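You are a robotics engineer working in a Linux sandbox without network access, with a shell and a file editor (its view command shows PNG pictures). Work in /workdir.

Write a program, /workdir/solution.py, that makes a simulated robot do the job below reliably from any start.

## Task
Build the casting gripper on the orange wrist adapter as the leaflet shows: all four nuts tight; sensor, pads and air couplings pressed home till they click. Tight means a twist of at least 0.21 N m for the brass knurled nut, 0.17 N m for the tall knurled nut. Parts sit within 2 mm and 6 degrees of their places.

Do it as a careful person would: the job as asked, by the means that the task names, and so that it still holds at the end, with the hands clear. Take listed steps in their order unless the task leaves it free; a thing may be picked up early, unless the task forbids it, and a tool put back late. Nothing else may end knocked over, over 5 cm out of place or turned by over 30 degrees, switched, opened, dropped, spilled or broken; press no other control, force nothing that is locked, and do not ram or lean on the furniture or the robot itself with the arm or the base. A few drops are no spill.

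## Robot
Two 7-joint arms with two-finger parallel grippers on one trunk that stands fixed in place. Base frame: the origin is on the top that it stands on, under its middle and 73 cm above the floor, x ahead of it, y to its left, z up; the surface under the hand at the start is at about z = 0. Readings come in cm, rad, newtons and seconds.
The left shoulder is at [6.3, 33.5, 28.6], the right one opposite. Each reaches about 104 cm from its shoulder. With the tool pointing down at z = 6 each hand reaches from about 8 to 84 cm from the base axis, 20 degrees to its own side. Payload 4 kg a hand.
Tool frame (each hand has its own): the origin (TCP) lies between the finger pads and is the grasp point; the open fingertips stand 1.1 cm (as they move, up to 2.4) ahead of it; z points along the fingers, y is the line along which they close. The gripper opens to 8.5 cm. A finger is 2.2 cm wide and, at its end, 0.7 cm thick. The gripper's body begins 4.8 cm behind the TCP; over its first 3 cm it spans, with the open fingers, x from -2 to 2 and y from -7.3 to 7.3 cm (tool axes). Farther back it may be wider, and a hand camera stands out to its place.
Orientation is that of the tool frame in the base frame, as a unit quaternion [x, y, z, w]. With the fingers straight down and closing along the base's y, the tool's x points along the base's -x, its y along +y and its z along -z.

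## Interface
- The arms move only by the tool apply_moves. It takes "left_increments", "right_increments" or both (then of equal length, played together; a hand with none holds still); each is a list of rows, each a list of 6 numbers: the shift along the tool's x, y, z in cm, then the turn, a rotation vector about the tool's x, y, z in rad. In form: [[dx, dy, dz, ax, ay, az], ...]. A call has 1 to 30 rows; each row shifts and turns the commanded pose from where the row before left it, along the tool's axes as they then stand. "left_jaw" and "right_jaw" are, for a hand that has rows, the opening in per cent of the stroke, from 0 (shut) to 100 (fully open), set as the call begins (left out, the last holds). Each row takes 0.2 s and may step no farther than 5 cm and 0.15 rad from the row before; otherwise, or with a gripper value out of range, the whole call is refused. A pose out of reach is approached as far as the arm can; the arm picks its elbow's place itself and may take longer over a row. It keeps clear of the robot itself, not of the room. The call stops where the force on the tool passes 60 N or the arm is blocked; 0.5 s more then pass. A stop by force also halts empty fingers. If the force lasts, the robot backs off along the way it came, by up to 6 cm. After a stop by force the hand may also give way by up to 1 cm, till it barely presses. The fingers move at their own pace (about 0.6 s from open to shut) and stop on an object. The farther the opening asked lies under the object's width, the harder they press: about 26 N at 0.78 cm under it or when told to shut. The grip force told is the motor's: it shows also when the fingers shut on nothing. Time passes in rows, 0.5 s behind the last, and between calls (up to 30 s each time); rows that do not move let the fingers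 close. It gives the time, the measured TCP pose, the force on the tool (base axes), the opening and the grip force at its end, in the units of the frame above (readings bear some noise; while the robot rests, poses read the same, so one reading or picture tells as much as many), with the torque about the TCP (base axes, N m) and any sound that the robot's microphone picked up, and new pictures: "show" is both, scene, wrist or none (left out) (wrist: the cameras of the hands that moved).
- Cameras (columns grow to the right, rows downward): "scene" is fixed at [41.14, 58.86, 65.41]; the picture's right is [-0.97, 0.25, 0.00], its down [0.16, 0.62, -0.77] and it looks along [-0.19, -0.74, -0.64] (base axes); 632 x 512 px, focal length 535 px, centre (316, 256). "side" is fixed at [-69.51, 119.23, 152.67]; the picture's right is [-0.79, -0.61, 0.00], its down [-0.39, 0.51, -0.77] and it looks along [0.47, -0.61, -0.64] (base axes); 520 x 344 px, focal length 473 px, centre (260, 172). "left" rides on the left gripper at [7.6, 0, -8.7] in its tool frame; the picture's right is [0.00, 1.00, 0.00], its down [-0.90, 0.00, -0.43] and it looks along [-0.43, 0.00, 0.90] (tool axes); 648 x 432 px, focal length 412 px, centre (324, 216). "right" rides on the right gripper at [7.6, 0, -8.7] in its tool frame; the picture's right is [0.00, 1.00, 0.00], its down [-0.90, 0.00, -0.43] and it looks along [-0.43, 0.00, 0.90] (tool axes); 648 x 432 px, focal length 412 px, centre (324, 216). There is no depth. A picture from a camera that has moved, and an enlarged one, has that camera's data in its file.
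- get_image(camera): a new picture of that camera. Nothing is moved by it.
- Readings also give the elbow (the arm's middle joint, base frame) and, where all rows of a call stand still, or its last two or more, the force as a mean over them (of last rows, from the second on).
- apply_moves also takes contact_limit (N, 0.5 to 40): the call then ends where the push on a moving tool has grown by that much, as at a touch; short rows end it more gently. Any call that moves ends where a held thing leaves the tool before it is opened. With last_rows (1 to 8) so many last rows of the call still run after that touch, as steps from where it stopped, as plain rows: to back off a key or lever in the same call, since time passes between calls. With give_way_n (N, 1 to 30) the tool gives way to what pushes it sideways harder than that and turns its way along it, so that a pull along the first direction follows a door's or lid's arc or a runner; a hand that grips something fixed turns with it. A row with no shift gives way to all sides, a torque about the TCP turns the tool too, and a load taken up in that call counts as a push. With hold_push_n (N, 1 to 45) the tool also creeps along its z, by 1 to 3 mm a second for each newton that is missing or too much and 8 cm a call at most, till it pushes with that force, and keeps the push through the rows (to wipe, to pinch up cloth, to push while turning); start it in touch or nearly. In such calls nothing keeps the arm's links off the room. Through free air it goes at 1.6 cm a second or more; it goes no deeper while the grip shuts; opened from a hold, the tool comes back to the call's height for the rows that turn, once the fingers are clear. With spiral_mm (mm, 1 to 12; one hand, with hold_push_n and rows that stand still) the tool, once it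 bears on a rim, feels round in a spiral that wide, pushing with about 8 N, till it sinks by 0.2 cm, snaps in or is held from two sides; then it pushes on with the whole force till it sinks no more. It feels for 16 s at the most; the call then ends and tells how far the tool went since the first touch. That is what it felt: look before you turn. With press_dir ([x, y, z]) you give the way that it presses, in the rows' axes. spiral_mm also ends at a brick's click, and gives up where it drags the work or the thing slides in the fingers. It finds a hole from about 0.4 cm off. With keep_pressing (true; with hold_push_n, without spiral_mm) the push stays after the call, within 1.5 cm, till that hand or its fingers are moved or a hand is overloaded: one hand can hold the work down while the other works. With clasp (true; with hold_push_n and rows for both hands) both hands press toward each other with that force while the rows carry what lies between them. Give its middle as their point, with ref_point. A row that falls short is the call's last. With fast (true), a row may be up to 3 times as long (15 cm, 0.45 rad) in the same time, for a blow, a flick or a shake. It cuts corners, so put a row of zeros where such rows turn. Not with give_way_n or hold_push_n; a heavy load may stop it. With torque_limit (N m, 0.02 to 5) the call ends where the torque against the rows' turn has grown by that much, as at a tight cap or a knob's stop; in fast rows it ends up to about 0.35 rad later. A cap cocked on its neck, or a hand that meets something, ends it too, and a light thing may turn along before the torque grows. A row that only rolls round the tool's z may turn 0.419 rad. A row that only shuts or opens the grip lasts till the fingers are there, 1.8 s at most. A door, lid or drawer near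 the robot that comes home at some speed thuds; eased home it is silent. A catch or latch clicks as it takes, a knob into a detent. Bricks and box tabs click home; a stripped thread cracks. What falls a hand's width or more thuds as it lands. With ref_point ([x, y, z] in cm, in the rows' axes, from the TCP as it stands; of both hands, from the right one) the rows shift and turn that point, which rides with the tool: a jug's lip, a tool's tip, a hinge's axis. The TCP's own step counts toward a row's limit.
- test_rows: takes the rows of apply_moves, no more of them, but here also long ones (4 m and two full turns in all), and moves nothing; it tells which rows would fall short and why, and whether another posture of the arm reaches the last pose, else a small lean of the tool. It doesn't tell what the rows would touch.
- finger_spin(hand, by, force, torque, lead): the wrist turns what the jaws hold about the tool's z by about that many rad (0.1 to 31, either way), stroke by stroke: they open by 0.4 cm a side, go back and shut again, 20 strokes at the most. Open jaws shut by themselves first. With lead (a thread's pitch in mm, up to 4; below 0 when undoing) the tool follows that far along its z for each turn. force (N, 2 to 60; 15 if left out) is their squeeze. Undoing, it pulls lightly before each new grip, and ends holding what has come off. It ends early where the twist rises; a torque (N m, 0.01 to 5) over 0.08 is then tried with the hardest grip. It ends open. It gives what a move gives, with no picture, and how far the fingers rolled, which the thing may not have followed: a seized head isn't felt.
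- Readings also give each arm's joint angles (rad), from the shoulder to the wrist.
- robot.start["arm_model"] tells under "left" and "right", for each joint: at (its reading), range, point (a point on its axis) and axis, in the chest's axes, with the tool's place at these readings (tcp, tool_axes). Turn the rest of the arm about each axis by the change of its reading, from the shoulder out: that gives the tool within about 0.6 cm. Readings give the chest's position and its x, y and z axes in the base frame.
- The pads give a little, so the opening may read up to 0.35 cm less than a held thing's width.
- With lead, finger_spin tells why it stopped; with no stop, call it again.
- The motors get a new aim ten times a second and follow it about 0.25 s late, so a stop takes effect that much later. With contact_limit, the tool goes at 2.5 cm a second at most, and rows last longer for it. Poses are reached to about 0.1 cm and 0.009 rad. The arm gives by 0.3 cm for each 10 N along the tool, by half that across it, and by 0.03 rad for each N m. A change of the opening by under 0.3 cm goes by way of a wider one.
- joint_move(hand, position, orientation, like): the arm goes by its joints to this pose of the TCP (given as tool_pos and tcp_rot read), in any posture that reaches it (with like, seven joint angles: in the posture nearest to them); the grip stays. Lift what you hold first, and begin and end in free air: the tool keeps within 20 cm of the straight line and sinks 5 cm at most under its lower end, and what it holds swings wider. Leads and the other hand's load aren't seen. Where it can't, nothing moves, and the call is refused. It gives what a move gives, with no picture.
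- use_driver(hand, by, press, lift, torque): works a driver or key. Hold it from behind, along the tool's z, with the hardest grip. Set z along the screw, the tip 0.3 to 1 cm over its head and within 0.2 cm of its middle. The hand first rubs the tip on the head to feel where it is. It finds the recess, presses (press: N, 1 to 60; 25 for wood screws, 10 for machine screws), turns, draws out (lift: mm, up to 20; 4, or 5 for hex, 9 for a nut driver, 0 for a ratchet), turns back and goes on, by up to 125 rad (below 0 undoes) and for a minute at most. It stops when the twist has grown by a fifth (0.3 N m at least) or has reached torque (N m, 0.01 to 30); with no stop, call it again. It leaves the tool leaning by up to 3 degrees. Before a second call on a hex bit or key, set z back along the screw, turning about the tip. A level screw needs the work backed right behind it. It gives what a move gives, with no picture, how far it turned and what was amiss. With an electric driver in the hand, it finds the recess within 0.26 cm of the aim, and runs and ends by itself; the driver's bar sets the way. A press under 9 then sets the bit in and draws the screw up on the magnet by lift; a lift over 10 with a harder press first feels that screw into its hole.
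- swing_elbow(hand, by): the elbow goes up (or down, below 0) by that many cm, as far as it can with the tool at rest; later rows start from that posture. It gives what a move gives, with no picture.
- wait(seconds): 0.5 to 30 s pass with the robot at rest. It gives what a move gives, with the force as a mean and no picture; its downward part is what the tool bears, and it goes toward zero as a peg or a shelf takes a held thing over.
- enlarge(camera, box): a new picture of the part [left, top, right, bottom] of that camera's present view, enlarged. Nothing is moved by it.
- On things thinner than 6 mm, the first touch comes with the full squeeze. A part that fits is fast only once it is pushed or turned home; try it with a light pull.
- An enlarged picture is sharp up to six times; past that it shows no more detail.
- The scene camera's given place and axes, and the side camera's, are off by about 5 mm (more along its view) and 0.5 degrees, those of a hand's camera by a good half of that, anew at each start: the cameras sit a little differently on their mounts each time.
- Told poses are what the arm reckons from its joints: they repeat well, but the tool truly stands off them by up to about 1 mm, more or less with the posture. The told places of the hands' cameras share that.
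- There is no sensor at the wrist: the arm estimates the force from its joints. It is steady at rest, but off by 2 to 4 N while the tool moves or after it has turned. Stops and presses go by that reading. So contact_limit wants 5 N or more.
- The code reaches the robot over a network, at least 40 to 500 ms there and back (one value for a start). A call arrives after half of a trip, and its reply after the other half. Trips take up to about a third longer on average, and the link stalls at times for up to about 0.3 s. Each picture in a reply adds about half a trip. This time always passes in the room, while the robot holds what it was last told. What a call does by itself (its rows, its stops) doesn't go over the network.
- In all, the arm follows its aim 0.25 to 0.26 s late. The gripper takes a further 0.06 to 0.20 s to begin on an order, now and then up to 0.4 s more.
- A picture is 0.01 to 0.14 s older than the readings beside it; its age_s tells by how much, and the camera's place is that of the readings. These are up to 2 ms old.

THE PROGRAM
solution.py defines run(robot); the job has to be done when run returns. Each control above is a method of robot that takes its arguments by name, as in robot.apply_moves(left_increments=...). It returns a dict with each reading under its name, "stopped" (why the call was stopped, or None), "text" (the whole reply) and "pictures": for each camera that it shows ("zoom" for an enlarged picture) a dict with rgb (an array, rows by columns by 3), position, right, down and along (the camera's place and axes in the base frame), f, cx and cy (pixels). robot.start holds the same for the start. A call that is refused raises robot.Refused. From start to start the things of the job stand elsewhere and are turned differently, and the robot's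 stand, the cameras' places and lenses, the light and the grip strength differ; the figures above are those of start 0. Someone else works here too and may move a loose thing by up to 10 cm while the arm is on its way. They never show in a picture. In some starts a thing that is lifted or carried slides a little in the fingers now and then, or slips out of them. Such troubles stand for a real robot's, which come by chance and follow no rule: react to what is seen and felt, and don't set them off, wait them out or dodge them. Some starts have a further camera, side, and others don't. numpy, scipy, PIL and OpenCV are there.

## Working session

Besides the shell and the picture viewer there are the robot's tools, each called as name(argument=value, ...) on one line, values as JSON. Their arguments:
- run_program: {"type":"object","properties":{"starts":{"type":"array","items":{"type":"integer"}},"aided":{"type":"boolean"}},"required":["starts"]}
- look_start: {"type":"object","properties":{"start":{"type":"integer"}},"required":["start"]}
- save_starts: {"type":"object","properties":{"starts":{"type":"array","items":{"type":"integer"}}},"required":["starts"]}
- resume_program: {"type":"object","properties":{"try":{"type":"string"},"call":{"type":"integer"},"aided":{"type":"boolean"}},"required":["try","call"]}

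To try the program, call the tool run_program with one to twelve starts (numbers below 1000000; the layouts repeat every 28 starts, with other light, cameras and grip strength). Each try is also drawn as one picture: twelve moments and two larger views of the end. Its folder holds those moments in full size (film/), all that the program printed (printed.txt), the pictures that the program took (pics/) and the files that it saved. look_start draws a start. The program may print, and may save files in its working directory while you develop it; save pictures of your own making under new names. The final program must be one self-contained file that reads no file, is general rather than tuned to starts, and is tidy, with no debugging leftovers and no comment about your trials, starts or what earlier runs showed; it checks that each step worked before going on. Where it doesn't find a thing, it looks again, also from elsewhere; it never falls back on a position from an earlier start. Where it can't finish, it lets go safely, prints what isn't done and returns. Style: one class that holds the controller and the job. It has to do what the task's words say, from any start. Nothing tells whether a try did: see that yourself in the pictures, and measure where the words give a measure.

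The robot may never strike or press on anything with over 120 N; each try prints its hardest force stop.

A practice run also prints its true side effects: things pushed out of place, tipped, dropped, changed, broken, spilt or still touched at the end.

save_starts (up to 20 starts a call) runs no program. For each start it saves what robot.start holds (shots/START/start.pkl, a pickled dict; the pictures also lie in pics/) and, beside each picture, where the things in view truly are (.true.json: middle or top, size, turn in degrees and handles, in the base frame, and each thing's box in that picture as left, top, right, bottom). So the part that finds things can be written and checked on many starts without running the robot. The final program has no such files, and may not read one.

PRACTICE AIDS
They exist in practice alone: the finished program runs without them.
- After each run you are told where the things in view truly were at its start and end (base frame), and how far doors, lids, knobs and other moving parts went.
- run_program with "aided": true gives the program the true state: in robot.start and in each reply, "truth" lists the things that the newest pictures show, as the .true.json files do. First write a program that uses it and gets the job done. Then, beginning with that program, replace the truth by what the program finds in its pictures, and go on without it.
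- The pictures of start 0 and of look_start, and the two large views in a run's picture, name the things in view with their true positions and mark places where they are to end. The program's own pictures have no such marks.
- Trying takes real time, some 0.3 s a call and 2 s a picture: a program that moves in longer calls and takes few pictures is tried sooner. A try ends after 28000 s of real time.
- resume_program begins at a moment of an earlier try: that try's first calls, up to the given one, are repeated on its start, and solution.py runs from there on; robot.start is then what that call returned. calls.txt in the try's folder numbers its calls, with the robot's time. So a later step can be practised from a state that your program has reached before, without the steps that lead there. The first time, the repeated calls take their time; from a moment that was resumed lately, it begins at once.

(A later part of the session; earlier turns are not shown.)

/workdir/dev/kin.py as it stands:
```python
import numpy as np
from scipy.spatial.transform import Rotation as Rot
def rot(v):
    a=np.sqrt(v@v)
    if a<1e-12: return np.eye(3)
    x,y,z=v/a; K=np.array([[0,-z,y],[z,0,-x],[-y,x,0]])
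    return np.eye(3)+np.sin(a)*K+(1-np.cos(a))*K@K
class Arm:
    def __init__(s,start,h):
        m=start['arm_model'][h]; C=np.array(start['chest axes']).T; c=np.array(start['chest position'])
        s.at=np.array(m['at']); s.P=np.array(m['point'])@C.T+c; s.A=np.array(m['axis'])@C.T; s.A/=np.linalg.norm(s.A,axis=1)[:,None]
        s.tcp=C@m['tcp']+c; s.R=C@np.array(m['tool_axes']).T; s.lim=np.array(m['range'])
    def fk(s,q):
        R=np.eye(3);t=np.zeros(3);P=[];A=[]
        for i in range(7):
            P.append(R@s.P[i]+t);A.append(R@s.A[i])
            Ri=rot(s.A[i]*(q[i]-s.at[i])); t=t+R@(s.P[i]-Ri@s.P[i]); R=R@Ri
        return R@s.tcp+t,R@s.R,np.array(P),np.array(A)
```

```bash
cd /workdir; cat runs/005*/printed.txt | cut -c1-1500
```

```text
want [ 43.63  -32.868  27.232] [1.    0.    0.001 0.   ] [0.0, 0.2, 0, 1.75, 0, 1.19, 0.0]
jm 6.30 t 8.3 [ 43.65 -32.82  27.2 ] [1.    0.001 0.001 0.   ] [ 0.031  0.201  0.037  1.751 -0.007  1.19   0.01 ] [1.8, -0.7, -2.2] None
t: 8.3
left_tool_pos: [45.7, 5.02, 37.68]
left_tcp_rot: [-0.001, 1.0, 0.0, 0.0]
left_ft_force: [-1.2, -0.1, 0.6]
left_torque: [0.04, -0.24, -0.04]
left_grip_width: 8.52
left_grip_force: 0.1
left_joint angles: [0.527, 0.428, -0.147, 1.094, 0.061, 1.623, 2.482]
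left_elbow: [21.3, 24.69, 66.91]
right_tool_pos: [43.65, -32.82, 27.2]
right_tcp_rot: [1.0, 0.001, 0.001, 0.0]
right_ft_force: [1.8, -0.7, -2.2]
right_torque: [0.76, 0.14, 0.18]
right_grip_width: 8.52
right_grip_force: 0.0
right_joint angles: [0.031, 0.201, 0.037, 1.751, -0.007, 1.19, 0.01]
right_elbow: [14.39, -33.3, 69.8]
chest position: [0.01, -0.01, 28.58]
chest axes: [[1.0, 0.0, 0.0], [0.0, 1.0, 0.0], [0.0, 0.0, 1.0]]
want [ 43.635 -32.862  27.232] [0.315 0.949 0.    0.001] [0.0, 0.2, 0, 1.75, 0, 1.19, 2.5]
jm 7.10 t 16.6 [ 43.62 -32.86  27.25] [0.316 0.949 0.    0.003] [-0.045  0.199 -0.058  1.751  0.016  1.187  2.482] [1.6, -0.5, -1.6] None
want [ 43.63  -32.86   27.232] [-0.316  0.949 -0.     0.001] [0.0, 0.2, 0, 1.75, 0, 1.19, -2.5]
jm 12.29 t 32.0 [ 43.64 -32.86  27.19] [-0.317  0.949 -0.001  0.001] [ 0.019  0.199  0.021  1.752 -0.003  1.187 -2.494] [1.3, -0.1, -0.4] None
want [ 44.215 -32.86   26.475] [-0.316  0.949 -0.     0.001] [0.0, 0.22, 0, 1.75, 0, 1.17, -2.5]
jm 1.46 t 33.2 [ 44.21 -32.87  26.48] [-0.317  0.949 -0.001  0.001] [ 0.019  0.218  0.023  1.751 -0.003  1.169 -2.492] [0.1, -0.5, 1.2] None
want [ 37.489 -65.202  23.305] [ 0.989 -0.149  0.001  0.   ] [-0.8, 0.4, 0, 1.6, 0, 1.14, 0.5]
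jm 7.56 t 42.9 [ 37.51 -65.23  23.35] [ 0.988 -0.151  0.001  0.001] [-0.798  0.4    0.     1.599  0.002  1.141  0.494] [1.7, 2.8, -2.6] None
want [ 43.63  -32.868  27.232] [1.    0.    0.001 0.   ] [0.0, 0.2, 0, 1.75, 0, 1.19, 0.0]
jm 3.32 t 46.0 [ 43.7  -32.83  27.23] [ 1.    -0.001  0.     0.001] [ 0.     0.202 -0.003  1.745  0.003  1.192 -0.005] [0.3, -1.5, -2.0] None
1x[0, 0, 0, 0, 0, 0] 0.95 t 47.1 [ 43.7  -32.83  27.23] [ 1.    -0.001  0.     0.001] [-0.002  0.202 -0.003  1.745  0.002  1.194 -0.005] [0.5, -1.5, -2.1] None
1x[0, 0, 0, 0, 0, 0] 0.96 t 48.2 [ 43.7  -32.83  27.23] [ 1.    -0.001  0.     0.001] [-0.002  0.202 -0.003  1.745  0.002  1.194 -0.005] [0.5, -1.5, -2.3] None
1x[2, 0, 0, 0, 0, 0] 1.46 t 49.3 [ 45.64 -32.82  27.24] [ 1.    -0.001 -0.002  0.001] [ 0.     0.248 -0.002  1.686  0.002  1.211 -0.005] [0.2, 0.4, -2.0] None
1x[0, 0, 0, 0, 0, 0] 0.93 t 50.4 [ 45.63 -32.82  27.25] [ 1.    -0.001  0.     0.001] [ 0.     0.246 -0.002  1.688  0.002  1.208 -0.005] [0.3, 0.1, -1.7] None
1x[-2, 0, 0, 0, 0, 0] 0.97 t 51.6 [ 43.61 -32.86  27.24] [ 1.    -0.001  0.001  0.001] [-0.002  0.201 -0.003  1.751  0.003  1.19  -0.005] [3.1, 0.2, -2.5] None
1x[0, 0, 0, 0, 0, 0] 0.91 t 52.7 [ 43.61 -32.85  27.24] [ 1.    -0.001 -0.001  0.001] [-0.002  0.202 -0.003  1.747  0.002  1.192 -0.005] [2.9, 0.2, -2.2] None
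1x[0, 2, 0, 0, 0, 0] 0.94 t 53.8 [ 43.64 -34.85  27.22] [ 1.    -0.001  0.     0.   ] [-0.042  0.202  0.014  1.747 -0.002  1.192  0.054] [0.9, 0.9, -2.4] None
1x[0, -2, 0, 0, 0, 0] 1.55 t 55.0 [ 43.65 -32.87  27.27] [ 1.    -0.001  0.     0.001] [-0.002  0.202 -0.003  1.745  0.003  1.196 -0.005] [1.8, -0.6, -2.3] None
3x[0, 0, 4, 0, 0, 0] 1.30 t 56.5 [ 43.63 -32.87  15.19] [ 1.    -0.001 -0.002  0.001] [-0.002  0.365 -0.003  1.97   0.005  0.81  -0.007] [2.4, -0.4, -1.5] None
3x[0, 0, 0, 0, 0, 0] 1.22 t 58.0 [ 43.63 -32.87  15.23] [ 1.    -0.001  0.     0.001] [-0.002  0.363 -0.003  1.972  0.005  0.808 -0.007] [2.2, 0.0, -1.6] None
1x[0.05, 0, 0, 0, 0, 0] 1.04 t 59.1 [ 43.7  -32.91  15.25] [ 1.    -0.001  0.     0.001] [-0.003  0.365 -0.003  1.969  0.005  0.81  -0.005] [2.0, 0.1, -1.5] None
1x[0.05, 0, 0, 0, 0, 0] 1.37 t 60.3 [ 43.7  -32.91  15.26] [ 1.    -0.001  0.     0.001] [-0.003  0.365 -0.003  1.969  0.005  0.808 -0.005] [2.0, 0.0, -1.7] None
1x[0.05, 0, 0, 0, 0, 0] 1.03 t 61.4 [ 43.79 -32.88  15.22] [ 1.    -0.001 -0.001  0.001] [-0.002  0.367 -0.003  1.965  0.005  0.81  -0.007] [2.2, 0.0, -2.1] None
1x[-0.05, 0, 0, 0, 0, 0] 0.98 t 62.5 [ 43.79 -32.9   15.25] [ 1.    -0.001  0.     0.001] [-0.002  0.367 -0.003  1.965  0.005  0.81  -0.007] [2.0, 0.1, -2.2] None
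1x[-0.05, 0, 0, 0, 0, 0] 0.96 t 63.6 [ 43.7  -32.86  15.21] [ 1.    -0.001  0.     0.001] [-0.002  0.365 -0.003  1.969  0.005  0.808 -0.007] [2.1, -0.5, -2.4] None
1x[-0.05, 0, 0, 0, 0, 0] 0.95 t 64.7 [ 43.7  -32.86  15.21] [ 1.    -0.001  0.     0.001] [-0.002  0.365 -0.003  1.969  0.005  0.81  -0.007] [2.0, -0.5, -2.4] None
1x[0, 0.05, 0, 0, 0, 0] 1.52 t 65.8 [ 43.67 -32.99  15.21] [ 1.    -0.001  0.     0.001] [-0.003  0.365 -0.003  1.97   0.003  0.808 -0.003] [2.4, -0.2, -2.1] None
1x[0, 0.05, 0, 0, 0, 0] 0.98 t 66.9 [ 43.67 -32.98  15.22] [ 1.    -0.001  0.     0.001] [-0.003  0.363 -0.003  1.97   0.005  0.808 -0.005] [2.2, -0.4, -1.9] None
1x[0, -0.05, 0, 0, 0, 0] 1.00 t 68.0 [ 43.67 -32.98  15.22] [ 1.    -0.001  0.     0.001] [-0.003  0.363 -0.003  1.97   0.005  0.808 -0.005] [2.2, -0.3, -2.0] None
1x[0, -0.05, 0, 0, 0, 0] 0.99 t 69.1 [ 43.68 -32.86  15.22] [ 1.    -0.001  0.     0.001] [-0.002  0.365 -0.003  1.969  0.005  0.808 -0.007] [1.7, -0.7, -1.7] None
4x[0, 0, 0, 0, 0, 0.4] 1.93 t 71.2 [ 43.65 -32.8   15.22] [-0.696  0.718 -0.002  0.003] [ 0.831  0.6    1.223  2.007 -0.681  1.016 -0.878] [0.1, 0.1, -1.1] None
8x[0, 0, 0, 0, 0, -0.4] 3.70 t 74.4 [ 43.67 -32.88  15.28] [0.696 0.718 0.002 0.001] [-0.778  0.681 -1.192  1.948  0.744  1.04   0.85 ] [0.1, -0.9, -1.0] None
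4x[0, 0, 0, 0, 0, 0.4] 1.96 t 76.5 [ 43.7  -32.88  15.28] [ 1.    -0.002  0.001  0.   ] [ 0.003  0.361  0.005  1.97  -0.003  0.808  0.   ] [1.8, -1.8, -3.4] None
6x[0, 4, 0, 0, 0, 0] 2.99 t 79.4 [ 43.74 -56.82  15.23] [1.    0.    0.    0.001] [-0.518  0.492  0.066  1.749 -0.037  0.902  0.6  ] [1.9, -0.1, -2.1] None
4x[4, 0, 0, 0, 0, 0] 2.11 t 81.8 [ 59.58 -56.97  15.26] [1.    0.    0.    0.001] [-0.389  0.782  0.066  1.189 -0.049  1.173  0.456] [0.8, 0.2, -1.3] None
6x[0, -4, 0, 0, 0, 0] 2.38 t 83.9 [ 59.57 -32.9   15.3 ] [1.    0.    0.    0.003] [ 0.037  0.668  0.058  1.412 -0.035  1.061  0.026] [2.7, -0.7, -1.8] None
4x[-4, 0, 0, 0, 0, 0] 2.14 t 86.4 [ 43.72 -32.81  15.16] [1.    0.    0.    0.001] [ 0.038  0.365  0.047  1.97  -0.021  0.806  0.021] [2.8, -0.7, -1.7] None
wait 14.732865810394287
w t 107.3 [ 43.73 -32.82  15.18] [1.    0.    0.    0.001] [ 0.038  0.365  0.047  1.97  -0.021  0.806  0.021] [1.8, -0.4, -2.5] None
test 1.7238869667053223 {'stopped': None, 'text': 'right hand would fall short: row 1, 2 (row 1: joint 4 at its end (1 is at the shoulder); short by 26.1 cm and 0.0 rad; no clear posture reaches the last pose from here)', 'right hand would fall short': 'row 1, 2 (row 1: joint 4 at its end (1 is at the shoulder); short by 26.1 cm and 0.0 rad; no clear posture reaches the last pose from here)', 'pictures': {}}
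img 1.104485034942627
img2 1.8282041549682617 dict_keys(['right'])
50 111.2 4.32 0.0 [43.73, -32.82, 15.18]
20 113.1 1.73 0.1 [43.73, -32.82, 15.18]
0 115.2 0.0 20.8 [43.73, -32.82, 15.18]
10 117.2 0.79 0.1 [43.73, -32.82, 15.18]
12 119.4 1.01 0.2 [43.73, -32.82, 15.17]
100 121.9 8.52 0.1 [43.73, -32.82, 15.17]
```

```bash
cd /workdir
cat > solution.py <<'E'
import time,os
def run(robot):
    t=time.time()
    robot.wait(seconds=20)
    t1=time.time()
    robot.get_image(camera='right')
    t2=time.time()
    import numpy as np
    a=np.random.rand(300,300)
    for i in range(2000): np.sin(a)
    print(t,t1-t,t2-t1,time.time()-t2,os.cpu_count())
E
python3 -c "
import numpy as np,time
t=time.time();a=np.random.rand(300,300)
for i in range(2000): np.sin(a)
print(time.time()-t)"
```

```text
1.7808341979980469
```

run_program(starts=[0,1,2,3,4,5,6,7,8,9,10,11], aided=true)

```text
start 0: the program ran to its end; ended at 22 s after 2 calls; force stops 0; side effects: none; picture: runs/006_start0/film.png
truly, at the start (base frame, cm): centring ring middle [36.3, 21.7, 0.6], turned -144.0 degrees; gripper body middle [23.5, -16.5, 3.2], turned -92.0 degrees; gripper finger middle [21.2, -55.4, 2.2], turned -14.0 degrees; gripper finger middle [41.9, -24.7, 3.0], turned -44.0 degrees; part sensor middle [10.6, -25.0, 1.4], turned 65.0 degrees; blue air coupling middle [18.0, -13.0, 1.7], turned -71.0 degrees; red air coupling middle [31.3, 18.0, 1.7], turned -124.0 degrees; brass knurled nut middle [25.8, -39.3, 2.5], turned -38.0 degrees; brass knurled nut middle [11.6, -42.2, 1.3], turned -86.0 degrees; tall knurled nut middle [35.6, -47.6, 3.4], turned -14.0 degrees; tall knurled nut middle [30.1, -46.7, 3.4], turned -158.0 degrees; nylon finger pad middle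 [28.4, 5.2, 2.6], turned 135.0 degrees; nylon finger pad middle [23.8, 5.7, 2.6], turned 160.0 degrees; leaflet middle [60.3, -5.3, 13.3], turned -85.0 degrees; parts board middle [26.2, -41.4, 0.8], turned -84.0 degrees; parts board middle [30.4, 6.7, 0.8], turned -90.0 degrees
truly, at the end (base frame, cm): centring ring middle [36.3, 21.7, 0.6], turned -144.0 degrees; gripper body middle [23.5, -16.5, 3.2], turned -92.0 degrees; gripper finger middle [21.2, -55.4, 2.2], turned -14.0 degrees; gripper finger middle [41.9, -24.7, 3.0], turned -44.0 degrees; part sensor middle [10.6, -25.0, 1.4], turned 65.0 degrees; blue air coupling middle [18.0, -13.0, 1.7], turned -71.0 degrees; red air coupling middle [31.3, 18.0, 1.7], turned -124.0 degrees; brass knurled nut middle [25.8, -39.3, 2.5], turned -38.0 degrees; brass knurled nut middle [11.6, -42.2, 1.3], turned -86.0 degrees; tall knurled nut middle [35.6, -47.6, 3.4], turned -14.0 degrees; tall knurled nut middle [30.1, -46.7, 3.4], turned -158.0 degrees; nylon finger pad middle [28.4, 5.2, 2.6], turned 135.0 degrees; nylon finger pad middle [23.8, 5.7, 2.6], turned 160.0 degrees; leaflet middle [60.3, -5.3, 13.3], turned -85.0 degrees; parts board middle [26.2, -41.4, 0.8], turned -84.0 degrees; parts board middle [30.4, 6.7, 0.8], turned -90.0 degrees
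1797976021.333213 15.471538305282593 1.7510764598846436 2.051145315170288 2

start 1: the program ran to its end; ended at 21 s after 2 calls; force stops 0; side effects: none; picture: runs/006_start1/film.png
truly, at the start (base frame, cm): centring ring middle [23.2, 2.0, 2.1], turned -171.0 degrees; gripper body middle [22.8, -28.0, 3.2], turned -90.0 degrees; gripper finger middle [50.3, -56.9, 2.2], turned 89.0 degrees; gripper finger middle [19.9, -58.4, 3.2], turned -18.0 degrees; part sensor middle [14.7, -18.5, 1.4], turned -78.0 degrees; blue air coupling middle [47.5, -20.0, 1.7], turned 77.0 degrees; red air coupling middle [34.5, 6.0, 2.1], turned 151.0 degrees; brass knurled nut middle [35.2, -63.3, 1.0], turned -168.0 degrees; brass knurled nut middle [26.5, -65.9, 1.0], turned -3.0 degrees; tall knurled nut middle [27.7, -39.5, 1.0], turned -35.0 degrees; tall knurled nut middle [37.1, -43.8, 1.9], turned 15.0 degrees; nylon finger pad middle [15.4, -5.6, 1.1], turned -167.0 degrees; nylon finger pad middle [50.9, -3.9, 1.1], turned -95.0 degrees; parts board middle [33.8, -53.5, 0.8], turned -90.0 degrees; leaflet middle [62.0, -22.2, 13.3], turned -93.0 degrees; parts board middle [32.4, -1.9, 0.8], turned -106.0 degrees
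truly, at the end (base frame, cm): centring ring middle [23.2, 2.0, 2.1], turned -171.0 degrees; gripper body middle [22.8, -28.0, 3.2], turned -90.0 degrees; gripper finger middle [50.3, -56.9, 2.2], turned 89.0 degrees; gripper finger middle [19.9, -58.4, 3.2], turned -18.0 degrees; part sensor middle [14.7, -18.5, 1.4], turned -78.0 degrees; blue air coupling middle [47.5, -20.0, 1.7], turned 77.0 degrees; red air coupling middle [34.5, 6.0, 2.1], turned 151.0 degrees; brass knurled nut middle [35.2, -63.3, 1.0], turned -168.0 degrees; brass knurled nut middle [26.5, -65.9, 1.0], turned -3.0 degrees; tall knurled nut middle [27.7, -39.5, 1.0], turned -35.0 degrees; tall knurled nut middle [37.1, -43.8, 1.9], turned 15.0 degrees; nylon finger pad middle [15.4, -5.6, 1.1], turned -167.0 degrees; nylon finger pad middle [50.9, -3.9, 1.1], turned -95.0 degrees; parts board middle [33.8, -53.5, 0.8], turned -90.0 degrees; leaflet middle [62.0, -22.2, 13.3], turned -93.0 degrees; parts board middle [32.4, -1.9, 0.8], turned -106.0 degrees
1797976081.4077222 15.083171129226685 1.3246259689331055 1.69712495803833 2

start 2: the program ran to its end; ended at 21 s after 2 calls; force stops 0; side effects: none; picture: runs/006_start2/film.png
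truly, at the start (base frame, cm): centring ring middle [43.4, -26.9, 2.1], turned 123.0 degrees; gripper body middle [11.5, -43.8, 3.2], turned 178.0 degrees; gripper finger middle [38.4, -80.4, 3.1], turned -15.0 degrees; gripper finger middle [26.8, -57.4, 2.5], turned -40.0 degrees; part sensor middle [18.8, -28.3, 1.4], turned -129.0 degrees; blue air coupling middle [44.4, -32.9, 1.7], turned -52.0 degrees; red air coupling middle [17.9, -60.8, 1.7], turned 20.0 degrees; brass knurled nut middle [19.0, -53.8, 1.0], turned 91.0 degrees; brass knurled nut middle [42.4, -61.1, 1.0], turned 82.0 degrees; tall knurled nut middle [12.9, -55.2, 1.9], turned -117.0 degrees; tall knurled nut middle [28.5, -72.9, 3.4], turned -147.0 degrees; nylon finger pad middle [26.0, -25.1, 2.6], turned 56.0 degrees; nylon finger pad middle [35.7, -32.2, 1.1], turned -9.0 degrees; pump rotor middle [43.8, 4.0, 3.7], turned 90.0 degrees; pump liner middle [43.8, 12.0, 2.4], turned 90.0 degrees; parts board middle [34.3, -19.5, 0.8], turned -94.0 degrees
truly, at the end (base frame, cm): centring ring middle [43.4, -26.9, 2.1], turned 123.0 degrees; gripper body middle [11.5, -43.8, 3.2], turned 178.0 degrees; gripper finger middle [38.4, -80.4, 3.1], turned -15.0 degrees; gripper finger middle [26.8, -57.4, 2.5], turned -40.0 degrees; part sensor middle [18.8, -28.3, 1.4], turned -129.0 degrees; blue air coupling middle [44.4, -32.9, 1.7], turned -52.0 degrees; red air coupling middle [17.9, -60.8, 1.7], turned 20.0 degrees; brass knurled nut middle [19.0, -53.8, 1.0], turned 91.0 degrees; brass knurled nut middle [42.4, -61.1, 1.0], turned 82.0 degrees; tall knurled nut middle [12.9, -55.2, 1.9], turned -117.0 degrees; tall knurled nut middle [28.5, -72.9, 3.4], turned -147.0 degrees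; nylon finger pad middle [26.0, -25.1, 2.6], turned 56.0 degrees; nylon finger pad middle [35.7, -32.2, 1.1], turned -9.0 degrees; pump rotor middle [43.8, 4.0, 3.7], turned 90.0 degrees; pump liner middle [43.8, 12.0, 2.4], turned 90.0 degrees; parts board middle [34.3, -19.5, 0.8], turned -94.0 degrees
1797976051.2021742 16.838797330856323 1.5681078433990479 1.651869535446167 2

start 3: the program ran to its end; ended at 21 s after 2 calls; force stops 0; side effects: none; picture: runs/006_start3/film.png
truly, at the start (base frame, cm): centring ring middle [29.4, -2.9, 0.6], turned -70.0 degrees; gripper body middle [18.8, -21.1, 3.2], turned 88.0 degrees; gripper finger middle [26.5, -21.5, 2.7], turned -61.0 degrees; gripper finger middle [25.7, -40.8, 3.7], turned 58.0 degrees; part sensor middle [23.3, -1.7, 1.4], turned 152.0 degrees; blue air coupling middle [54.5, 1.8, 1.7], turned -137.0 degrees; red air coupling middle [11.2, -12.9, 1.7], turned -133.0 degrees; brass knurled nut middle [36.7, -55.3, 1.0], turned -19.0 degrees; brass knurled nut middle [44.0, -31.2, 1.0], turned -52.0 degrees; tall knurled nut middle [40.2, -23.0, 2.7], turned 119.0 degrees; tall knurled nut middle [14.6, -42.8, 1.9], turned 78.0 degrees; nylon finger pad middle [29.7, -8.3, 1.1], turned -57.0 degrees; nylon finger pad middle [31.8, 17.0, 2.6], turned 136.0 degrees; parts board middle [33.8, -43.5, 0.8], turned -90.0 degrees; leaflet middle [58.6, -26.7, 13.3], turned -89.0 degrees; parts board middle [32.2, 11.6, 0.8], turned -100.0 degrees
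truly, at the end (base frame, cm): centring ring middle [29.4, -2.9, 0.6], turned -70.0 degrees; gripper body middle [18.8, -21.1, 3.2], turned 88.0 degrees; gripper finger middle [26.5, -21.5, 2.7], turned -61.0 degrees; gripper finger middle [25.7, -40.8, 3.7], turned 58.0 degrees; part sensor middle [23.3, -1.7, 1.4], turned 152.0 degrees; blue air coupling middle [54.5, 1.8, 1.7], turned -137.0 degrees; red air coupling middle [11.2, -12.9, 1.7], turned -133.0 degrees; brass knurled nut middle [36.7, -55.3, 1.0], turned -19.0 degrees; brass knurled nut middle [44.0, -31.2, 1.0], turned -52.0 degrees; tall knurled nut middle [40.2, -23.0, 2.7], turned 119.0 degrees; tall knurled nut middle [14.6, -42.8, 1.9], turned 78.0 degrees; nylon finger pad middle [29.7, -8.3, 1.1], turned -57.0 degrees; nylon finger pad middle [31.8, 17.0, 2.6], turned 136.0 degrees; parts board middle [33.8, -43.5, 0.8], turned -90.0 degrees; leaflet middle [58.6, -26.7, 13.3], turned -89.0 degrees; parts board middle [32.2, 11.6, 0.8], turned -100.0 degrees
1797976049.9762313 15.1171133518219 1.3975954055786133 1.6795234680175781 2

start 4: the program ran to its end; ended at 21 s after 2 calls; force stops 0; side effects: none; picture: runs/006_start4/film.png
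truly, at the start (base frame, cm): centring ring middle [20.9, 23.9, 0.6], turned 65.0 degrees; gripper body middle [17.8, 7.0, 3.2], turned -90.0 degrees; gripper finger middle [22.9, -31.8, 2.2], turned -90.0 degrees; gripper finger middle [42.7, -1.1, 1.2], turned 63.0 degrees; part sensor middle [30.5, 23.2, 1.4], turned 64.0 degrees; blue air coupling middle [6.7, 20.8, 1.7], turned -169.0 degrees; red air coupling middle [43.9, 45.7, 1.7], turned -130.0 degrees; brass knurled nut middle [7.9, 10.0, 1.0], turned -15.0 degrees; brass knurled nut middle [21.4, -12.4, 2.5], turned 60.0 degrees; tall knurled nut middle [12.0, -18.6, 1.9], turned -48.0 degrees; tall knurled nut middle [39.6, -7.1, 1.9], turned -64.0 degrees; nylon finger pad middle [13.6, 24.1, 1.1], turned -62.0 degrees; nylon finger pad middle [12.5, 8.6, 1.1], turned -13.0 degrees; leaflet middle [53.6, 3.0, 13.3], turned -90.0 degrees; knurled pump nut middle [32.3, 57.5, 2.8], turned 90.0 degrees; pump rotor middle [38.8, 59.0, 3.7], turned 90.0 degrees
truly, at the end (base frame, cm): centring ring middle [20.9, 23.9, 0.6], turned 65.0 degrees; gripper body middle [17.8, 7.0, 3.2], turned -90.0 degrees; gripper finger middle [22.9, -31.8, 2.2], turned -90.0 degrees; gripper finger middle [42.7, -1.1, 1.2], turned 63.0 degrees; part sensor middle [30.5, 23.2, 1.4], turned 64.0 degrees; blue air coupling middle [6.7, 20.8, 1.7], turned -169.0 degrees; red air coupling middle [43.9, 45.7, 1.7], turned -130.0 degrees; brass knurled nut middle [7.9, 10.0, 1.0], turned -15.0 degrees; brass knurled nut middle [21.4, -12.4, 2.5], turned 60.0 degrees; tall knurled nut middle [12.0, -18.6, 1.9], turned -48.0 degrees; tall knurled nut middle [39.6, -7.1, 1.9], turned -64.0 degrees; nylon finger pad middle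 [13.6, 24.1, 1.1], turned -62.0 degrees; nylon finger pad middle [12.5, 8.6, 1.1], turned -13.0 degrees; leaflet middle [53.6, 3.0, 13.3], turned -90.0 degrees; knurled pump nut middle [32.3, 57.5, 2.8], turned 90.0 degrees; pump rotor middle [38.8, 59.0, 3.7], turned 90.0 degrees
1797976020.6990664 14.978928565979004 1.8431191444396973 2.301981210708618 2

start 5: the program ran to its end; ended at 21 s after 2 calls; force stops 0; side effects: none; picture: runs/006_start5/film.png
truly, at the start (base frame, cm): centring ring middle [16.6, -36.2, 0.6], turned -105.0 degrees; gripper body middle [12.3, -56.7, 3.2], turned 64.0 degrees; gripper finger middle [44.4, -84.4, 3.7], turned 15.0 degrees; gripper finger middle [17.0, -79.9, 2.2], turned 112.0 degrees; part sensor middle [21.5, -19.0, 1.4], turned -133.0 degrees; blue air coupling middle [27.1, -16.4, 1.7], turned 18.0 degrees; red air coupling middle [39.2, -17.3, 1.7], turned 60.0 degrees; brass knurled nut middle [39.7, -78.8, 2.5], turned -122.0 degrees; brass knurled nut middle [24.6, -85.6, 2.5], turned -83.0 degrees; tall knurled nut middle [21.1, -94.0, 1.1], turned -80.0 degrees; tall knurled nut middle [26.7, -64.2, 1.9], turned 131.0 degrees; nylon finger pad middle [42.4, -50.6, 1.9], turned 78.0 degrees; nylon finger pad middle [43.1, -42.5, 1.1], turned 161.0 degrees; leaflet middle [60.1, -44.5, 13.3], turned -86.0 degrees; pump rotor middle [43.8, -6.0, 3.7], turned 90.0 degrees; knurled pump nut middle [37.3, -7.5, 2.8], turned 90.0 degrees
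truly, at the end (base frame, cm): centring ring middle [16.6, -36.2, 0.6], turned -105.0 degrees; gripper body middle [12.3, -56.7, 3.2], turned 64.0 degrees; gripper finger middle [44.4, -84.4, 3.7], turned 15.0 degrees; gripper finger middle [17.0, -79.9, 2.2], turned 112.0 degrees; part sensor middle [21.5, -19.0, 1.4], turned -133.0 degrees; blue air coupling middle [27.1, -16.4, 1.7], turned 18.0 degrees; red air coupling middle [39.2, -17.3, 1.7], turned 60.0 degrees; brass knurled nut middle [39.7, -78.8, 2.5], turned -122.0 degrees; brass knurled nut middle [24.6, -85.6, 2.5], turned -83.0 degrees; tall knurled nut middle [21.1, -94.0, 1.1], turned -80.0 degrees; tall knurled nut middle [26.7, -64.2, 1.9], turned 131.0 degrees; nylon finger pad middle [42.4, -50.6, 1.9], turned 78.0 degrees; nylon finger pad middle [43.1, -42.5, 1.1], turned 161.0 degrees; leaflet middle [60.1, -44.5, 13.3], turned -86.0 degrees; pump rotor middle [43.8, -6.0, 3.7], turned 90.0 degrees; knurled pump nut middle [37.3, -7.5, 2.8], turned 90.0 degrees
1797976048.4636571 15.053409814834595 1.5423991680145264 1.6618115901947021 2

start 6: the program ran to its end; ended at 21 s after 2 calls; force stops 0; side effects: none; picture: runs/006_start6/film.png
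truly, at the start (base frame, cm): centring ring middle [37.3, -22.6, 0.6], turned 123.0 degrees; gripper body middle [22.5, -48.7, 3.2], turned -11.0 degrees; gripper finger middle [18.6, -64.8, 2.2], turned -131.0 degrees; gripper finger middle [22.3, -38.6, 2.2], turned 35.0 degrees; part sensor middle [21.2, -23.4, 1.4], turned 118.0 degrees; blue air coupling middle [13.5, -0.4, 1.7], turned -140.0 degrees; red air coupling middle [19.2, -28.4, 1.7], turned 174.0 degrees; brass knurled nut middle [35.8, -73.5, 1.0], turned -168.0 degrees; brass knurled nut middle [19.1, -72.9, 1.0], turned 46.0 degrees; tall knurled nut middle [30.3, -67.6, 3.4], turned 53.0 degrees; tall knurled nut middle [37.5, -66.0, 3.4], turned -156.0 degrees; nylon finger pad middle [41.9, -10.5, 2.6], turned -74.0 degrees; nylon finger pad middle [24.7, 5.2, 1.1], turned -144.0 degrees; parts board middle [33.8, -63.5, 0.8], turned -90.0 degrees; parts board middle [35.6, -7.6, 0.8], turned -89.0 degrees; knurled pump nut middle [37.3, 12.5, 2.8], turned 90.0 degrees
truly, at the end (base frame, cm): centring ring middle [37.3, -22.6, 0.6], turned 123.0 degrees; gripper body middle [22.5, -48.7, 3.2], turned -11.0 degrees; gripper finger middle [18.6, -64.8, 2.2], turned -131.0 degrees; gripper finger middle [22.3, -38.6, 2.2], turned 35.0 degrees; part sensor middle [21.2, -23.4, 1.4], turned 118.0 degrees; blue air coupling middle [13.5, -0.4, 1.7], turned -140.0 degrees; red air coupling middle [19.2, -28.4, 1.7], turned 174.0 degrees; brass knurled nut middle [35.8, -73.5, 1.0], turned -168.0 degrees; brass knurled nut middle [19.1, -72.9, 1.0], turned 46.0 degrees; tall knurled nut middle [30.3, -67.6, 3.4], turned 53.0 degrees; tall knurled nut middle [37.5, -66.0, 3.4], turned -156.0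 degrees; nylon finger pad middle [41.9, -10.5, 2.6], turned -74.0 degrees; nylon finger pad middle [24.7, 5.2, 1.1], turned -144.0 degrees; parts board middle [33.8, -63.5, 0.8], turned -90.0 degrees; parts board middle [35.6, -7.6, 0.8], turned -89.0 degrees; knurled pump nut middle [37.3, 12.5, 2.8], turned 90.0 degrees
1797976080.7666283 15.27062726020813 1.5106732845306396 1.695911169052124 2

start 7: the program ran to its end; ended at 21 s after 2 calls; force stops 0; side effects: none; picture: runs/006_start7/film.png
truly, at the start (base frame, cm): centring ring middle [47.3, -11.2, 0.6], turned 125.0 degrees; gripper body middle [16.5, -50.9, 3.2], turned 163.0 degrees; gripper finger middle [39.6, -57.2, 3.1], turned 63.0 degrees; gripper finger middle [48.2, -73.8, 2.0], turned 165.0 degrees; part sensor middle [9.6, -7.7, 1.4], turned -99.0 degrees; blue air coupling middle [42.3, -24.7, 1.7], turned -56.0 degrees; red air coupling middle [39.1, 1.4, 1.7], turned 1.0 degrees; brass knurled nut middle [19.8, -33.6, 1.0], turned -131.0 degrees; brass knurled nut middle [14.6, -63.9, 1.0], turned -83.0 degrees; tall knurled nut middle [44.4, -47.8, 1.9], turned 66.0 degrees; tall knurled nut middle [19.3, -70.5, 1.9], turned 93.0 degrees; nylon finger pad middle [29.6, 0.6, 1.1], turned 153.0 degrees; nylon finger pad middle [44.6, -41.1, 1.1], turned -178.0 degrees; leaflet middle [59.4, -36.3, 13.3], turned -94.0 degrees; parts board middle [33.8, -12.5, 0.8], turned -90.0 degrees; parts board middle [34.1, -66.6, 0.8], turned -92.0 degrees
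truly, at the end (base frame, cm): centring ring middle [47.3, -11.2, 0.6], turned 125.0 degrees; gripper body middle [16.5, -50.9, 3.2], turned 163.0 degrees; gripper finger middle [39.6, -57.2, 3.1], turned 63.0 degrees; gripper finger middle [48.2, -73.8, 2.0], turned 165.0 degrees; part sensor middle [9.6, -7.7, 1.4], turned -99.0 degrees; blue air coupling middle [42.3, -24.7, 1.7], turned -56.0 degrees; red air coupling middle [39.1, 1.4, 1.7], turned 1.0 degrees; brass knurled nut middle [19.8, -33.6, 1.0], turned -131.0 degrees; brass knurled nut middle [14.6, -63.9, 1.0], turned -83.0 degrees; tall knurled nut middle [44.4, -47.8, 1.9], turned 66.0 degrees; tall knurled nut middle [19.3, -70.5, 1.9], turned 93.0 degrees; nylon finger pad middle [29.6, 0.6, 1.1], turned 153.0 degrees; nylon finger pad middle [44.6, -41.1, 1.1], turned -178.0 degrees; leaflet middle [59.4, -36.3, 13.3], turned -94.0 degrees; parts board middle [33.8, -12.5, 0.8], turned -90.0 degrees; parts board middle [34.1, -66.6, 0.8], turned -92.0 degrees
1797976020.7425568 15.386946201324463 1.496100902557373 2.4743168354034424 2

start 8: the program ran to its end; ended at 21 s after 2 calls; force stops 0; side effects: none; picture: runs/006_start8/film.png
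truly, at the start (base frame, cm): centring ring middle [34.7, 2.3, 2.1], turned 10.0 degrees; gripper body middle [13.0, -16.2, 3.2], turned 148.0 degrees; gripper finger middle [41.1, -29.8, 2.2], turned 133.0 degrees; gripper finger middle [30.0, -33.1, 3.0], turned -59.0 degrees; part sensor middle [30.0, 19.5, 1.4], turned 65.0 degrees; blue air coupling middle [17.8, 14.6, 0.9], turned -93.0 degrees; red air coupling middle [42.6, -3.4, 1.7], turned 116.0 degrees; brass knurled nut middle [34.5, -58.6, 1.3], turned 88.0 degrees; brass knurled nut middle [18.8, -40.3, 1.0], turned -120.0 degrees; tall knurled nut middle [48.7, -46.7, 1.9], turned 168.0 degrees; tall knurled nut middle [24.0, -36.8, 3.4], turned -4.0 degrees; nylon finger pad middle [40.9, 20.5, 1.1], turned 8.0 degrees; nylon finger pad middle [46.2, -18.8, 1.1], turned 173.0 degrees; leaflet middle [59.9, -21.8, 13.3], turned -90.0 degrees; parts board middle [33.8, -43.5, 0.8], turned -90.0 degrees; parts board middle [33.8, 7.5, 0.8], turned -90.0 degrees
truly, at the end (base frame, cm): centring ring middle [34.7, 2.3, 2.1], turned 10.0 degrees; gripper body middle [13.0, -16.2, 3.2], turned 148.0 degrees; gripper finger middle [41.1, -29.8, 2.2], turned 133.0 degrees; gripper finger middle [30.0, -33.1, 3.0], turned -59.0 degrees; part sensor middle [30.0, 19.5, 1.4], turned 65.0 degrees; blue air coupling middle [17.8, 14.6, 0.9], turned -93.0 degrees; red air coupling middle [42.6, -3.4, 1.7], turned 116.0 degrees; brass knurled nut middle [34.5, -58.6, 1.3], turned 88.0 degrees; brass knurled nut middle [18.8, -40.3, 1.0], turned -120.0 degrees; tall knurled nut middle [48.7, -46.7, 1.9], turned 168.0 degrees; tall knurled nut middle [24.0, -36.8, 3.4], turned -4.0 degrees; nylon finger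 pad middle [40.9, 20.5, 1.1], turned 8.0 degrees; nylon finger pad middle [46.2, -18.8, 1.1], turned 173.0 degrees; leaflet middle [59.9, -21.8, 13.3], turned -90.0 degrees; parts board middle [33.8, -43.5, 0.8], turned -90.0 degrees; parts board middle [33.8, 7.5, 0.8], turned -90.0 degrees
1797976078.223306 15.417923212051392 1.24576997756958 1.6770038604736328 2

start 9: the program ran to its end; ended at 21 s after 2 calls; force stops 0; side effects: none; picture: runs/006_start9/film.png
truly, at the start (base frame, cm): centring ring middle [20.7, 43.5, 2.1], turned 70.0 degrees; gripper body middle [17.8, 17.0, 3.2], turned -90.0 degrees; gripper finger middle [10.5, -13.0, 2.2], turned -174.0 degrees; gripper finger middle [26.2, 5.8, 2.6], turned 56.0 degrees; part sensor middle [20.5, 58.3, 1.4], turned 84.0 degrees; blue air coupling middle [18.9, 50.8, 1.7], turned 126.0 degrees; red air coupling middle [8.9, 18.3, 1.7], turned -15.0 degrees; brass knurled nut middle [26.0, -19.5, 1.0], turned 30.0 degrees; brass knurled nut middle [9.0, 3.0, 1.0], turned -33.0 degrees; tall knurled nut middle [34.0, -7.7, 3.4], turned -32.0 degrees; tall knurled nut middle [35.8, -18.1, 1.9], turned -152.0 degrees; nylon finger pad middle [12.5, 41.3, 1.1], turned 26.0 degrees; nylon finger pad middle [24.8, 55.3, 1.1], turned -25.0 degrees; pump rotor middle [38.8, 69.0, 3.7], turned 90.0 degrees; knurled pump nut middle [32.3, 67.5, 2.8], turned 90.0 degrees; pump liner middle [38.8, 77.0, 2.4], turned 90.0 degrees
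truly, at the end (base frame, cm): centring ring middle [20.7, 43.5, 2.1], turned 70.0 degrees; gripper body middle [17.8, 17.0, 3.2], turned -90.0 degrees; gripper finger middle [10.5, -13.0, 2.2], turned -174.0 degrees; gripper finger middle [26.2, 5.8, 2.6], turned 56.0 degrees; part sensor middle [20.5, 58.3, 1.4], turned 84.0 degrees; blue air coupling middle [18.9, 50.8, 1.7], turned 126.0 degrees; red air coupling middle [8.9, 18.3, 1.7], turned -15.0 degrees; brass knurled nut middle [26.0, -19.5, 1.0], turned 30.0 degrees; brass knurled nut middle [9.0, 3.0, 1.0], turned -33.0 degrees; tall knurled nut middle [34.0, -7.7, 3.4], turned -32.0 degrees; tall knurled nut middle [35.8, -18.1, 1.9], turned -152.0 degrees; nylon finger pad middle [12.5, 41.3, 1.1], turned 26.0 degrees; nylon finger pad middle [24.8, 55.3, 1.1], turned -25.0 degrees; pump rotor middle [38.8, 69.0, 3.7], turned 90.0 degrees; knurled pump nut middle [32.3, 67.5, 2.8], turned 90.0 degrees; pump liner middle [38.8, 77.0, 2.4], turned 90.0 degrees
1797976079.7509103 14.288954019546509 1.191451072692871 1.691664218902588 2

start 10: the program ran to its end; ended at 21 s after 2 calls; force stops 0; side effects: none; picture: runs/006_start10/film.png
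truly, at the start (base frame, cm): centring ring middle [14.4, 27.0, 0.6], turned -20.0 degrees; gripper body middle [17.9, -4.2, 3.2], turned -96.0 degrees; gripper finger middle [9.3, -14.0, 2.2], turned -26.0 degrees; gripper finger middle [26.1, -12.3, 2.9], turned 90.0 degrees; part sensor middle [42.7, 20.3, 1.4], turned 30.0 degrees; blue air coupling middle [46.0, 29.6, 1.7], turned 92.0 degrees; red air coupling middle [8.6, -2.6, 1.7], turned -29.0 degrees; brass knurled nut middle [37.9, -4.4, 1.8], turned -140.0 degrees; brass knurled nut middle [36.0, -16.4, 1.0], turned 154.0 degrees; tall knurled nut middle [27.6, -23.8, 3.4], turned -22.0 degrees; tall knurled nut middle [24.4, -40.1, 1.9], turned -173.0 degrees; nylon finger pad middle [28.5, 16.9, 2.6], turned 111.0 degrees; nylon finger pad middle [30.9, 22.4, 2.6], turned -138.0 degrees; leaflet middle [56.7, 4.2, 13.3], turned -92.0 degrees; parts board middle [28.8, 22.5, 0.8], turned -90.0 degrees; knurled pump nut middle [32.3, 47.5, 2.8], turned 90.0 degrees
truly, at the end (base frame, cm): centring ring middle [14.4, 27.0, 0.6], turned -20.0 degrees; gripper body middle [17.9, -4.2, 3.2], turned -96.0 degrees; gripper finger middle [9.3, -14.0, 2.2], turned -26.0 degrees; gripper finger middle [26.1, -12.3, 2.9], turned 90.0 degrees; part sensor middle [42.7, 20.3, 1.4], turned 30.0 degrees; blue air coupling middle [46.0, 29.6, 1.7], turned 92.0 degrees; red air coupling middle [8.6, -2.6, 1.7], turned -29.0 degrees; brass knurled nut middle [37.9, -4.4, 1.8], turned -140.0 degrees; brass knurled nut middle [36.0, -16.4, 1.0], turned 154.0 degrees; tall knurled nut middle [27.6, -23.8, 3.4], turned -22.0 degrees; tall knurled nut middle [24.4, -40.1, 1.9], turned -173.0 degrees; nylon finger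 pad middle [28.5, 16.9, 2.6], turned 111.0 degrees; nylon finger pad middle [30.9, 22.4, 2.6], turned -138.0 degrees; leaflet middle [56.7, 4.2, 13.3], turned -92.0 degrees; parts board middle [28.8, 22.5, 0.8], turned -90.0 degrees; knurled pump nut middle [32.3, 47.5, 2.8], turned 90.0 degrees
1797976050.7056499 15.359793186187744 1.859405755996704 1.6985433101654053 2

start 11: the program ran to its end; ended at 21 s after 2 calls; force stops 0; side effects: none; picture: runs/006_start11/film.png
truly, at the start (base frame, cm): centring ring middle [42.8, 32.2, 0.6], turned -3.0 degrees; gripper body middle [17.0, 2.3, 3.2], turned 84.0 degrees; gripper finger middle [33.9, -27.7, 3.7], turned -32.0 degrees; gripper finger middle [45.8, -20.5, 2.2], turned -149.0 degrees; part sensor middle [21.4, 44.8, 1.4], turned 107.0 degrees; blue air coupling middle [25.1, 23.0, 1.7], turned 155.0 degrees; red air coupling middle [6.7, 9.9, 1.7], turned 117.0 degrees; brass knurled nut middle [30.9, -20.9, 2.5], turned -62.0 degrees; brass knurled nut middle [36.0, -7.6, 1.0], turned -66.0 degrees; tall knurled nut middle [9.5, -17.9, 1.9], turned -114.0 degrees; tall knurled nut middle [24.2, -17.0, 3.4], turned 73.0 degrees; nylon finger pad middle [27.0, 36.7, 2.6], turned -152.0 degrees; nylon finger pad middle [22.2, 37.4, 2.6], turned 176.0 degrees; leaflet middle [56.6, 7.4, 13.3], turned -90.0 degrees; parts board middle [28.8, 32.5, 0.8], turned -90.0 degrees; parts board middle [27.9, -20.7, 0.8], turned -94.0 degrees
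truly, at the end (base frame, cm): centring ring middle [42.8, 32.2, 0.6], turned -3.0 degrees; gripper body middle [17.0, 2.3, 3.2], turned 84.0 degrees; gripper finger middle [33.9, -27.7, 3.7], turned -32.0 degrees; gripper finger middle [45.8, -20.5, 2.2], turned -149.0 degrees; part sensor middle [21.4, 44.8, 1.4], turned 107.0 degrees; blue air coupling middle [25.1, 23.0, 1.7], turned 155.0 degrees; red air coupling middle [6.7, 9.9, 1.7], turned 117.0 degrees; brass knurled nut middle [30.9, -20.9, 2.5], turned -62.0 degrees; brass knurled nut middle [36.0, -7.6, 1.0], turned -66.0 degrees; tall knurled nut middle [9.5, -17.9, 1.9], turned -114.0 degrees; tall knurled nut middle [24.2, -17.0, 3.4], turned 73.0 degrees; nylon finger pad middle [27.0, 36.7, 2.6], turned -152.0 degrees; nylon finger pad middle [22.2, 37.4, 2.6], turned 176.0 degrees; leaflet middle [56.6, 7.4, 13.3], turned -90.0 degrees; parts board middle [28.8, 32.5, 0.8], turned -90.0 degrees; parts board middle [27.9, -20.7, 0.8], turned -94.0 degrees
1797976020.828361 14.01079535484314 1.5742113590240479 1.965677261352539 2
```

```bash
cd /workdir; ls runs; for d in $(ls -d runs/* | tail -12); do cat $d/printed.txt; echo; done
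```

```text
003_start0
004_start0
005_start0
006_start0
006_start1
006_start10
006_start11
006_start2
006_start3
006_start4
006_start5
006_start6
006_start7
006_start8
006_start9
1797976021.333213 15.471538305282593 1.7510764598846436 2.051145315170288 2

1797976081.4077222 15.083171129226685 1.3246259689331055 1.69712495803833 2

1797976050.7056499 15.359793186187744 1.859405755996704 1.6985433101654053 2

1797976020.828361 14.01079535484314 1.5742113590240479 1.965677261352539 2

1797976051.2021742 16.838797330856323 1.5681078433990479 1.651869535446167 2

1797976049.9762313 15.1171133518219 1.3975954055786133 1.6795234680175781 2

1797976020.6990664 14.978928565979004 1.8431191444396973 2.301981210708618 2

1797976048.4636571 15.053409814834595 1.5423991680145264 1.6618115901947021 2

1797976080.7666283 15.27062726020813 1.5106732845306396 1.695911169052124 2

1797976020.7425568 15.386946201324463 1.496100902557373 2.4743168354034424 2

1797976078.223306 15.417923212051392 1.24576997756958 1.6770038604736328 2

1797976079.7509103 14.288954019546509 1.191451072692871 1.691664218902588 2
```

```bash
cd /workdir; python3 - <<'E'
import sys,pickle; sys.path.insert(0,'dev')
from kin import *
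np.set_printoptions(precision=3,suppress=True,linewidth=150)
st=pickle.load(open('shots/0/start.pkl','rb')); a=Arm(st,'right')
def follow(q,rows,scale=1.,W=np.ones(7),n=10):
    q=np.array(q,float);p,R,_,_=a.fk(q)
    for r in rows:
        for k in range(n):
            p=p+R@np.array(r[:3])/n;R=R@rot(np.array(r[3:])/n)
            for it in range(2):
                pc,Rc,P,A=a.fk(q)
                J=np.vstack([np.cross(A,pc-P).T/100,A.T]);e=np.r_[(p-pc)/100,Rot.from_matrix(R@Rc.T).as_rotvec()]
                q=q+(np.linalg.pinv(J/W)@e)/W
    return q
q0=[-0.002,0.365,-0.003,1.969,0.005,0.808,-0.007]
print(follow(q0,[[0,0,0,0,0,.4]]*4),'obs [ 0.831  0.6    1.223  2.007 -0.681  1.016 -0.878]')
print(follow(q0,[[0,4,0,0,0,0]]*6),'obs [-0.518  0.492  0.066  1.749 -0.037  0.902  0.6  ]')
print(follow([1.726,0.674,1.756,2.166,-0.71,1.215,-2.775],[[0,0,0,0,0,-.4]]*2),'obs [1.714, 0.468, 1.562, 2.157, -0.552, 1.058, -2.199]')
print(follow([1.726,0.674,1.756,2.166,-0.71,1.215,-2.775],[[0,0,0,0,0,-.4]]*4),'obs [1.656, 0.298, 1.337, 2.159, -0.363, 0.941, -1.651]')
E
```

```text
[ 0.296  0.375  0.388  1.98  -0.187  0.822 -1.407] obs [ 0.831  0.6    1.223  2.007 -0.681  1.016 -0.878]
[-0.527  0.491  0.059  1.747 -0.032  0.903  0.596] obs [-0.518  0.492  0.066  1.749 -0.037  0.902  0.6  ]
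[ 1.743  0.467  1.575  2.166 -0.543  1.043 -2.216] obs [1.714, 0.468, 1.562, 2.157, -0.552, 1.058, -2.199]
[ 1.669  0.298  1.343  2.165 -0.357  0.935 -1.662] obs [1.656, 0.298, 1.337, 2.159, -0.363, 0.941, -1.651]
```

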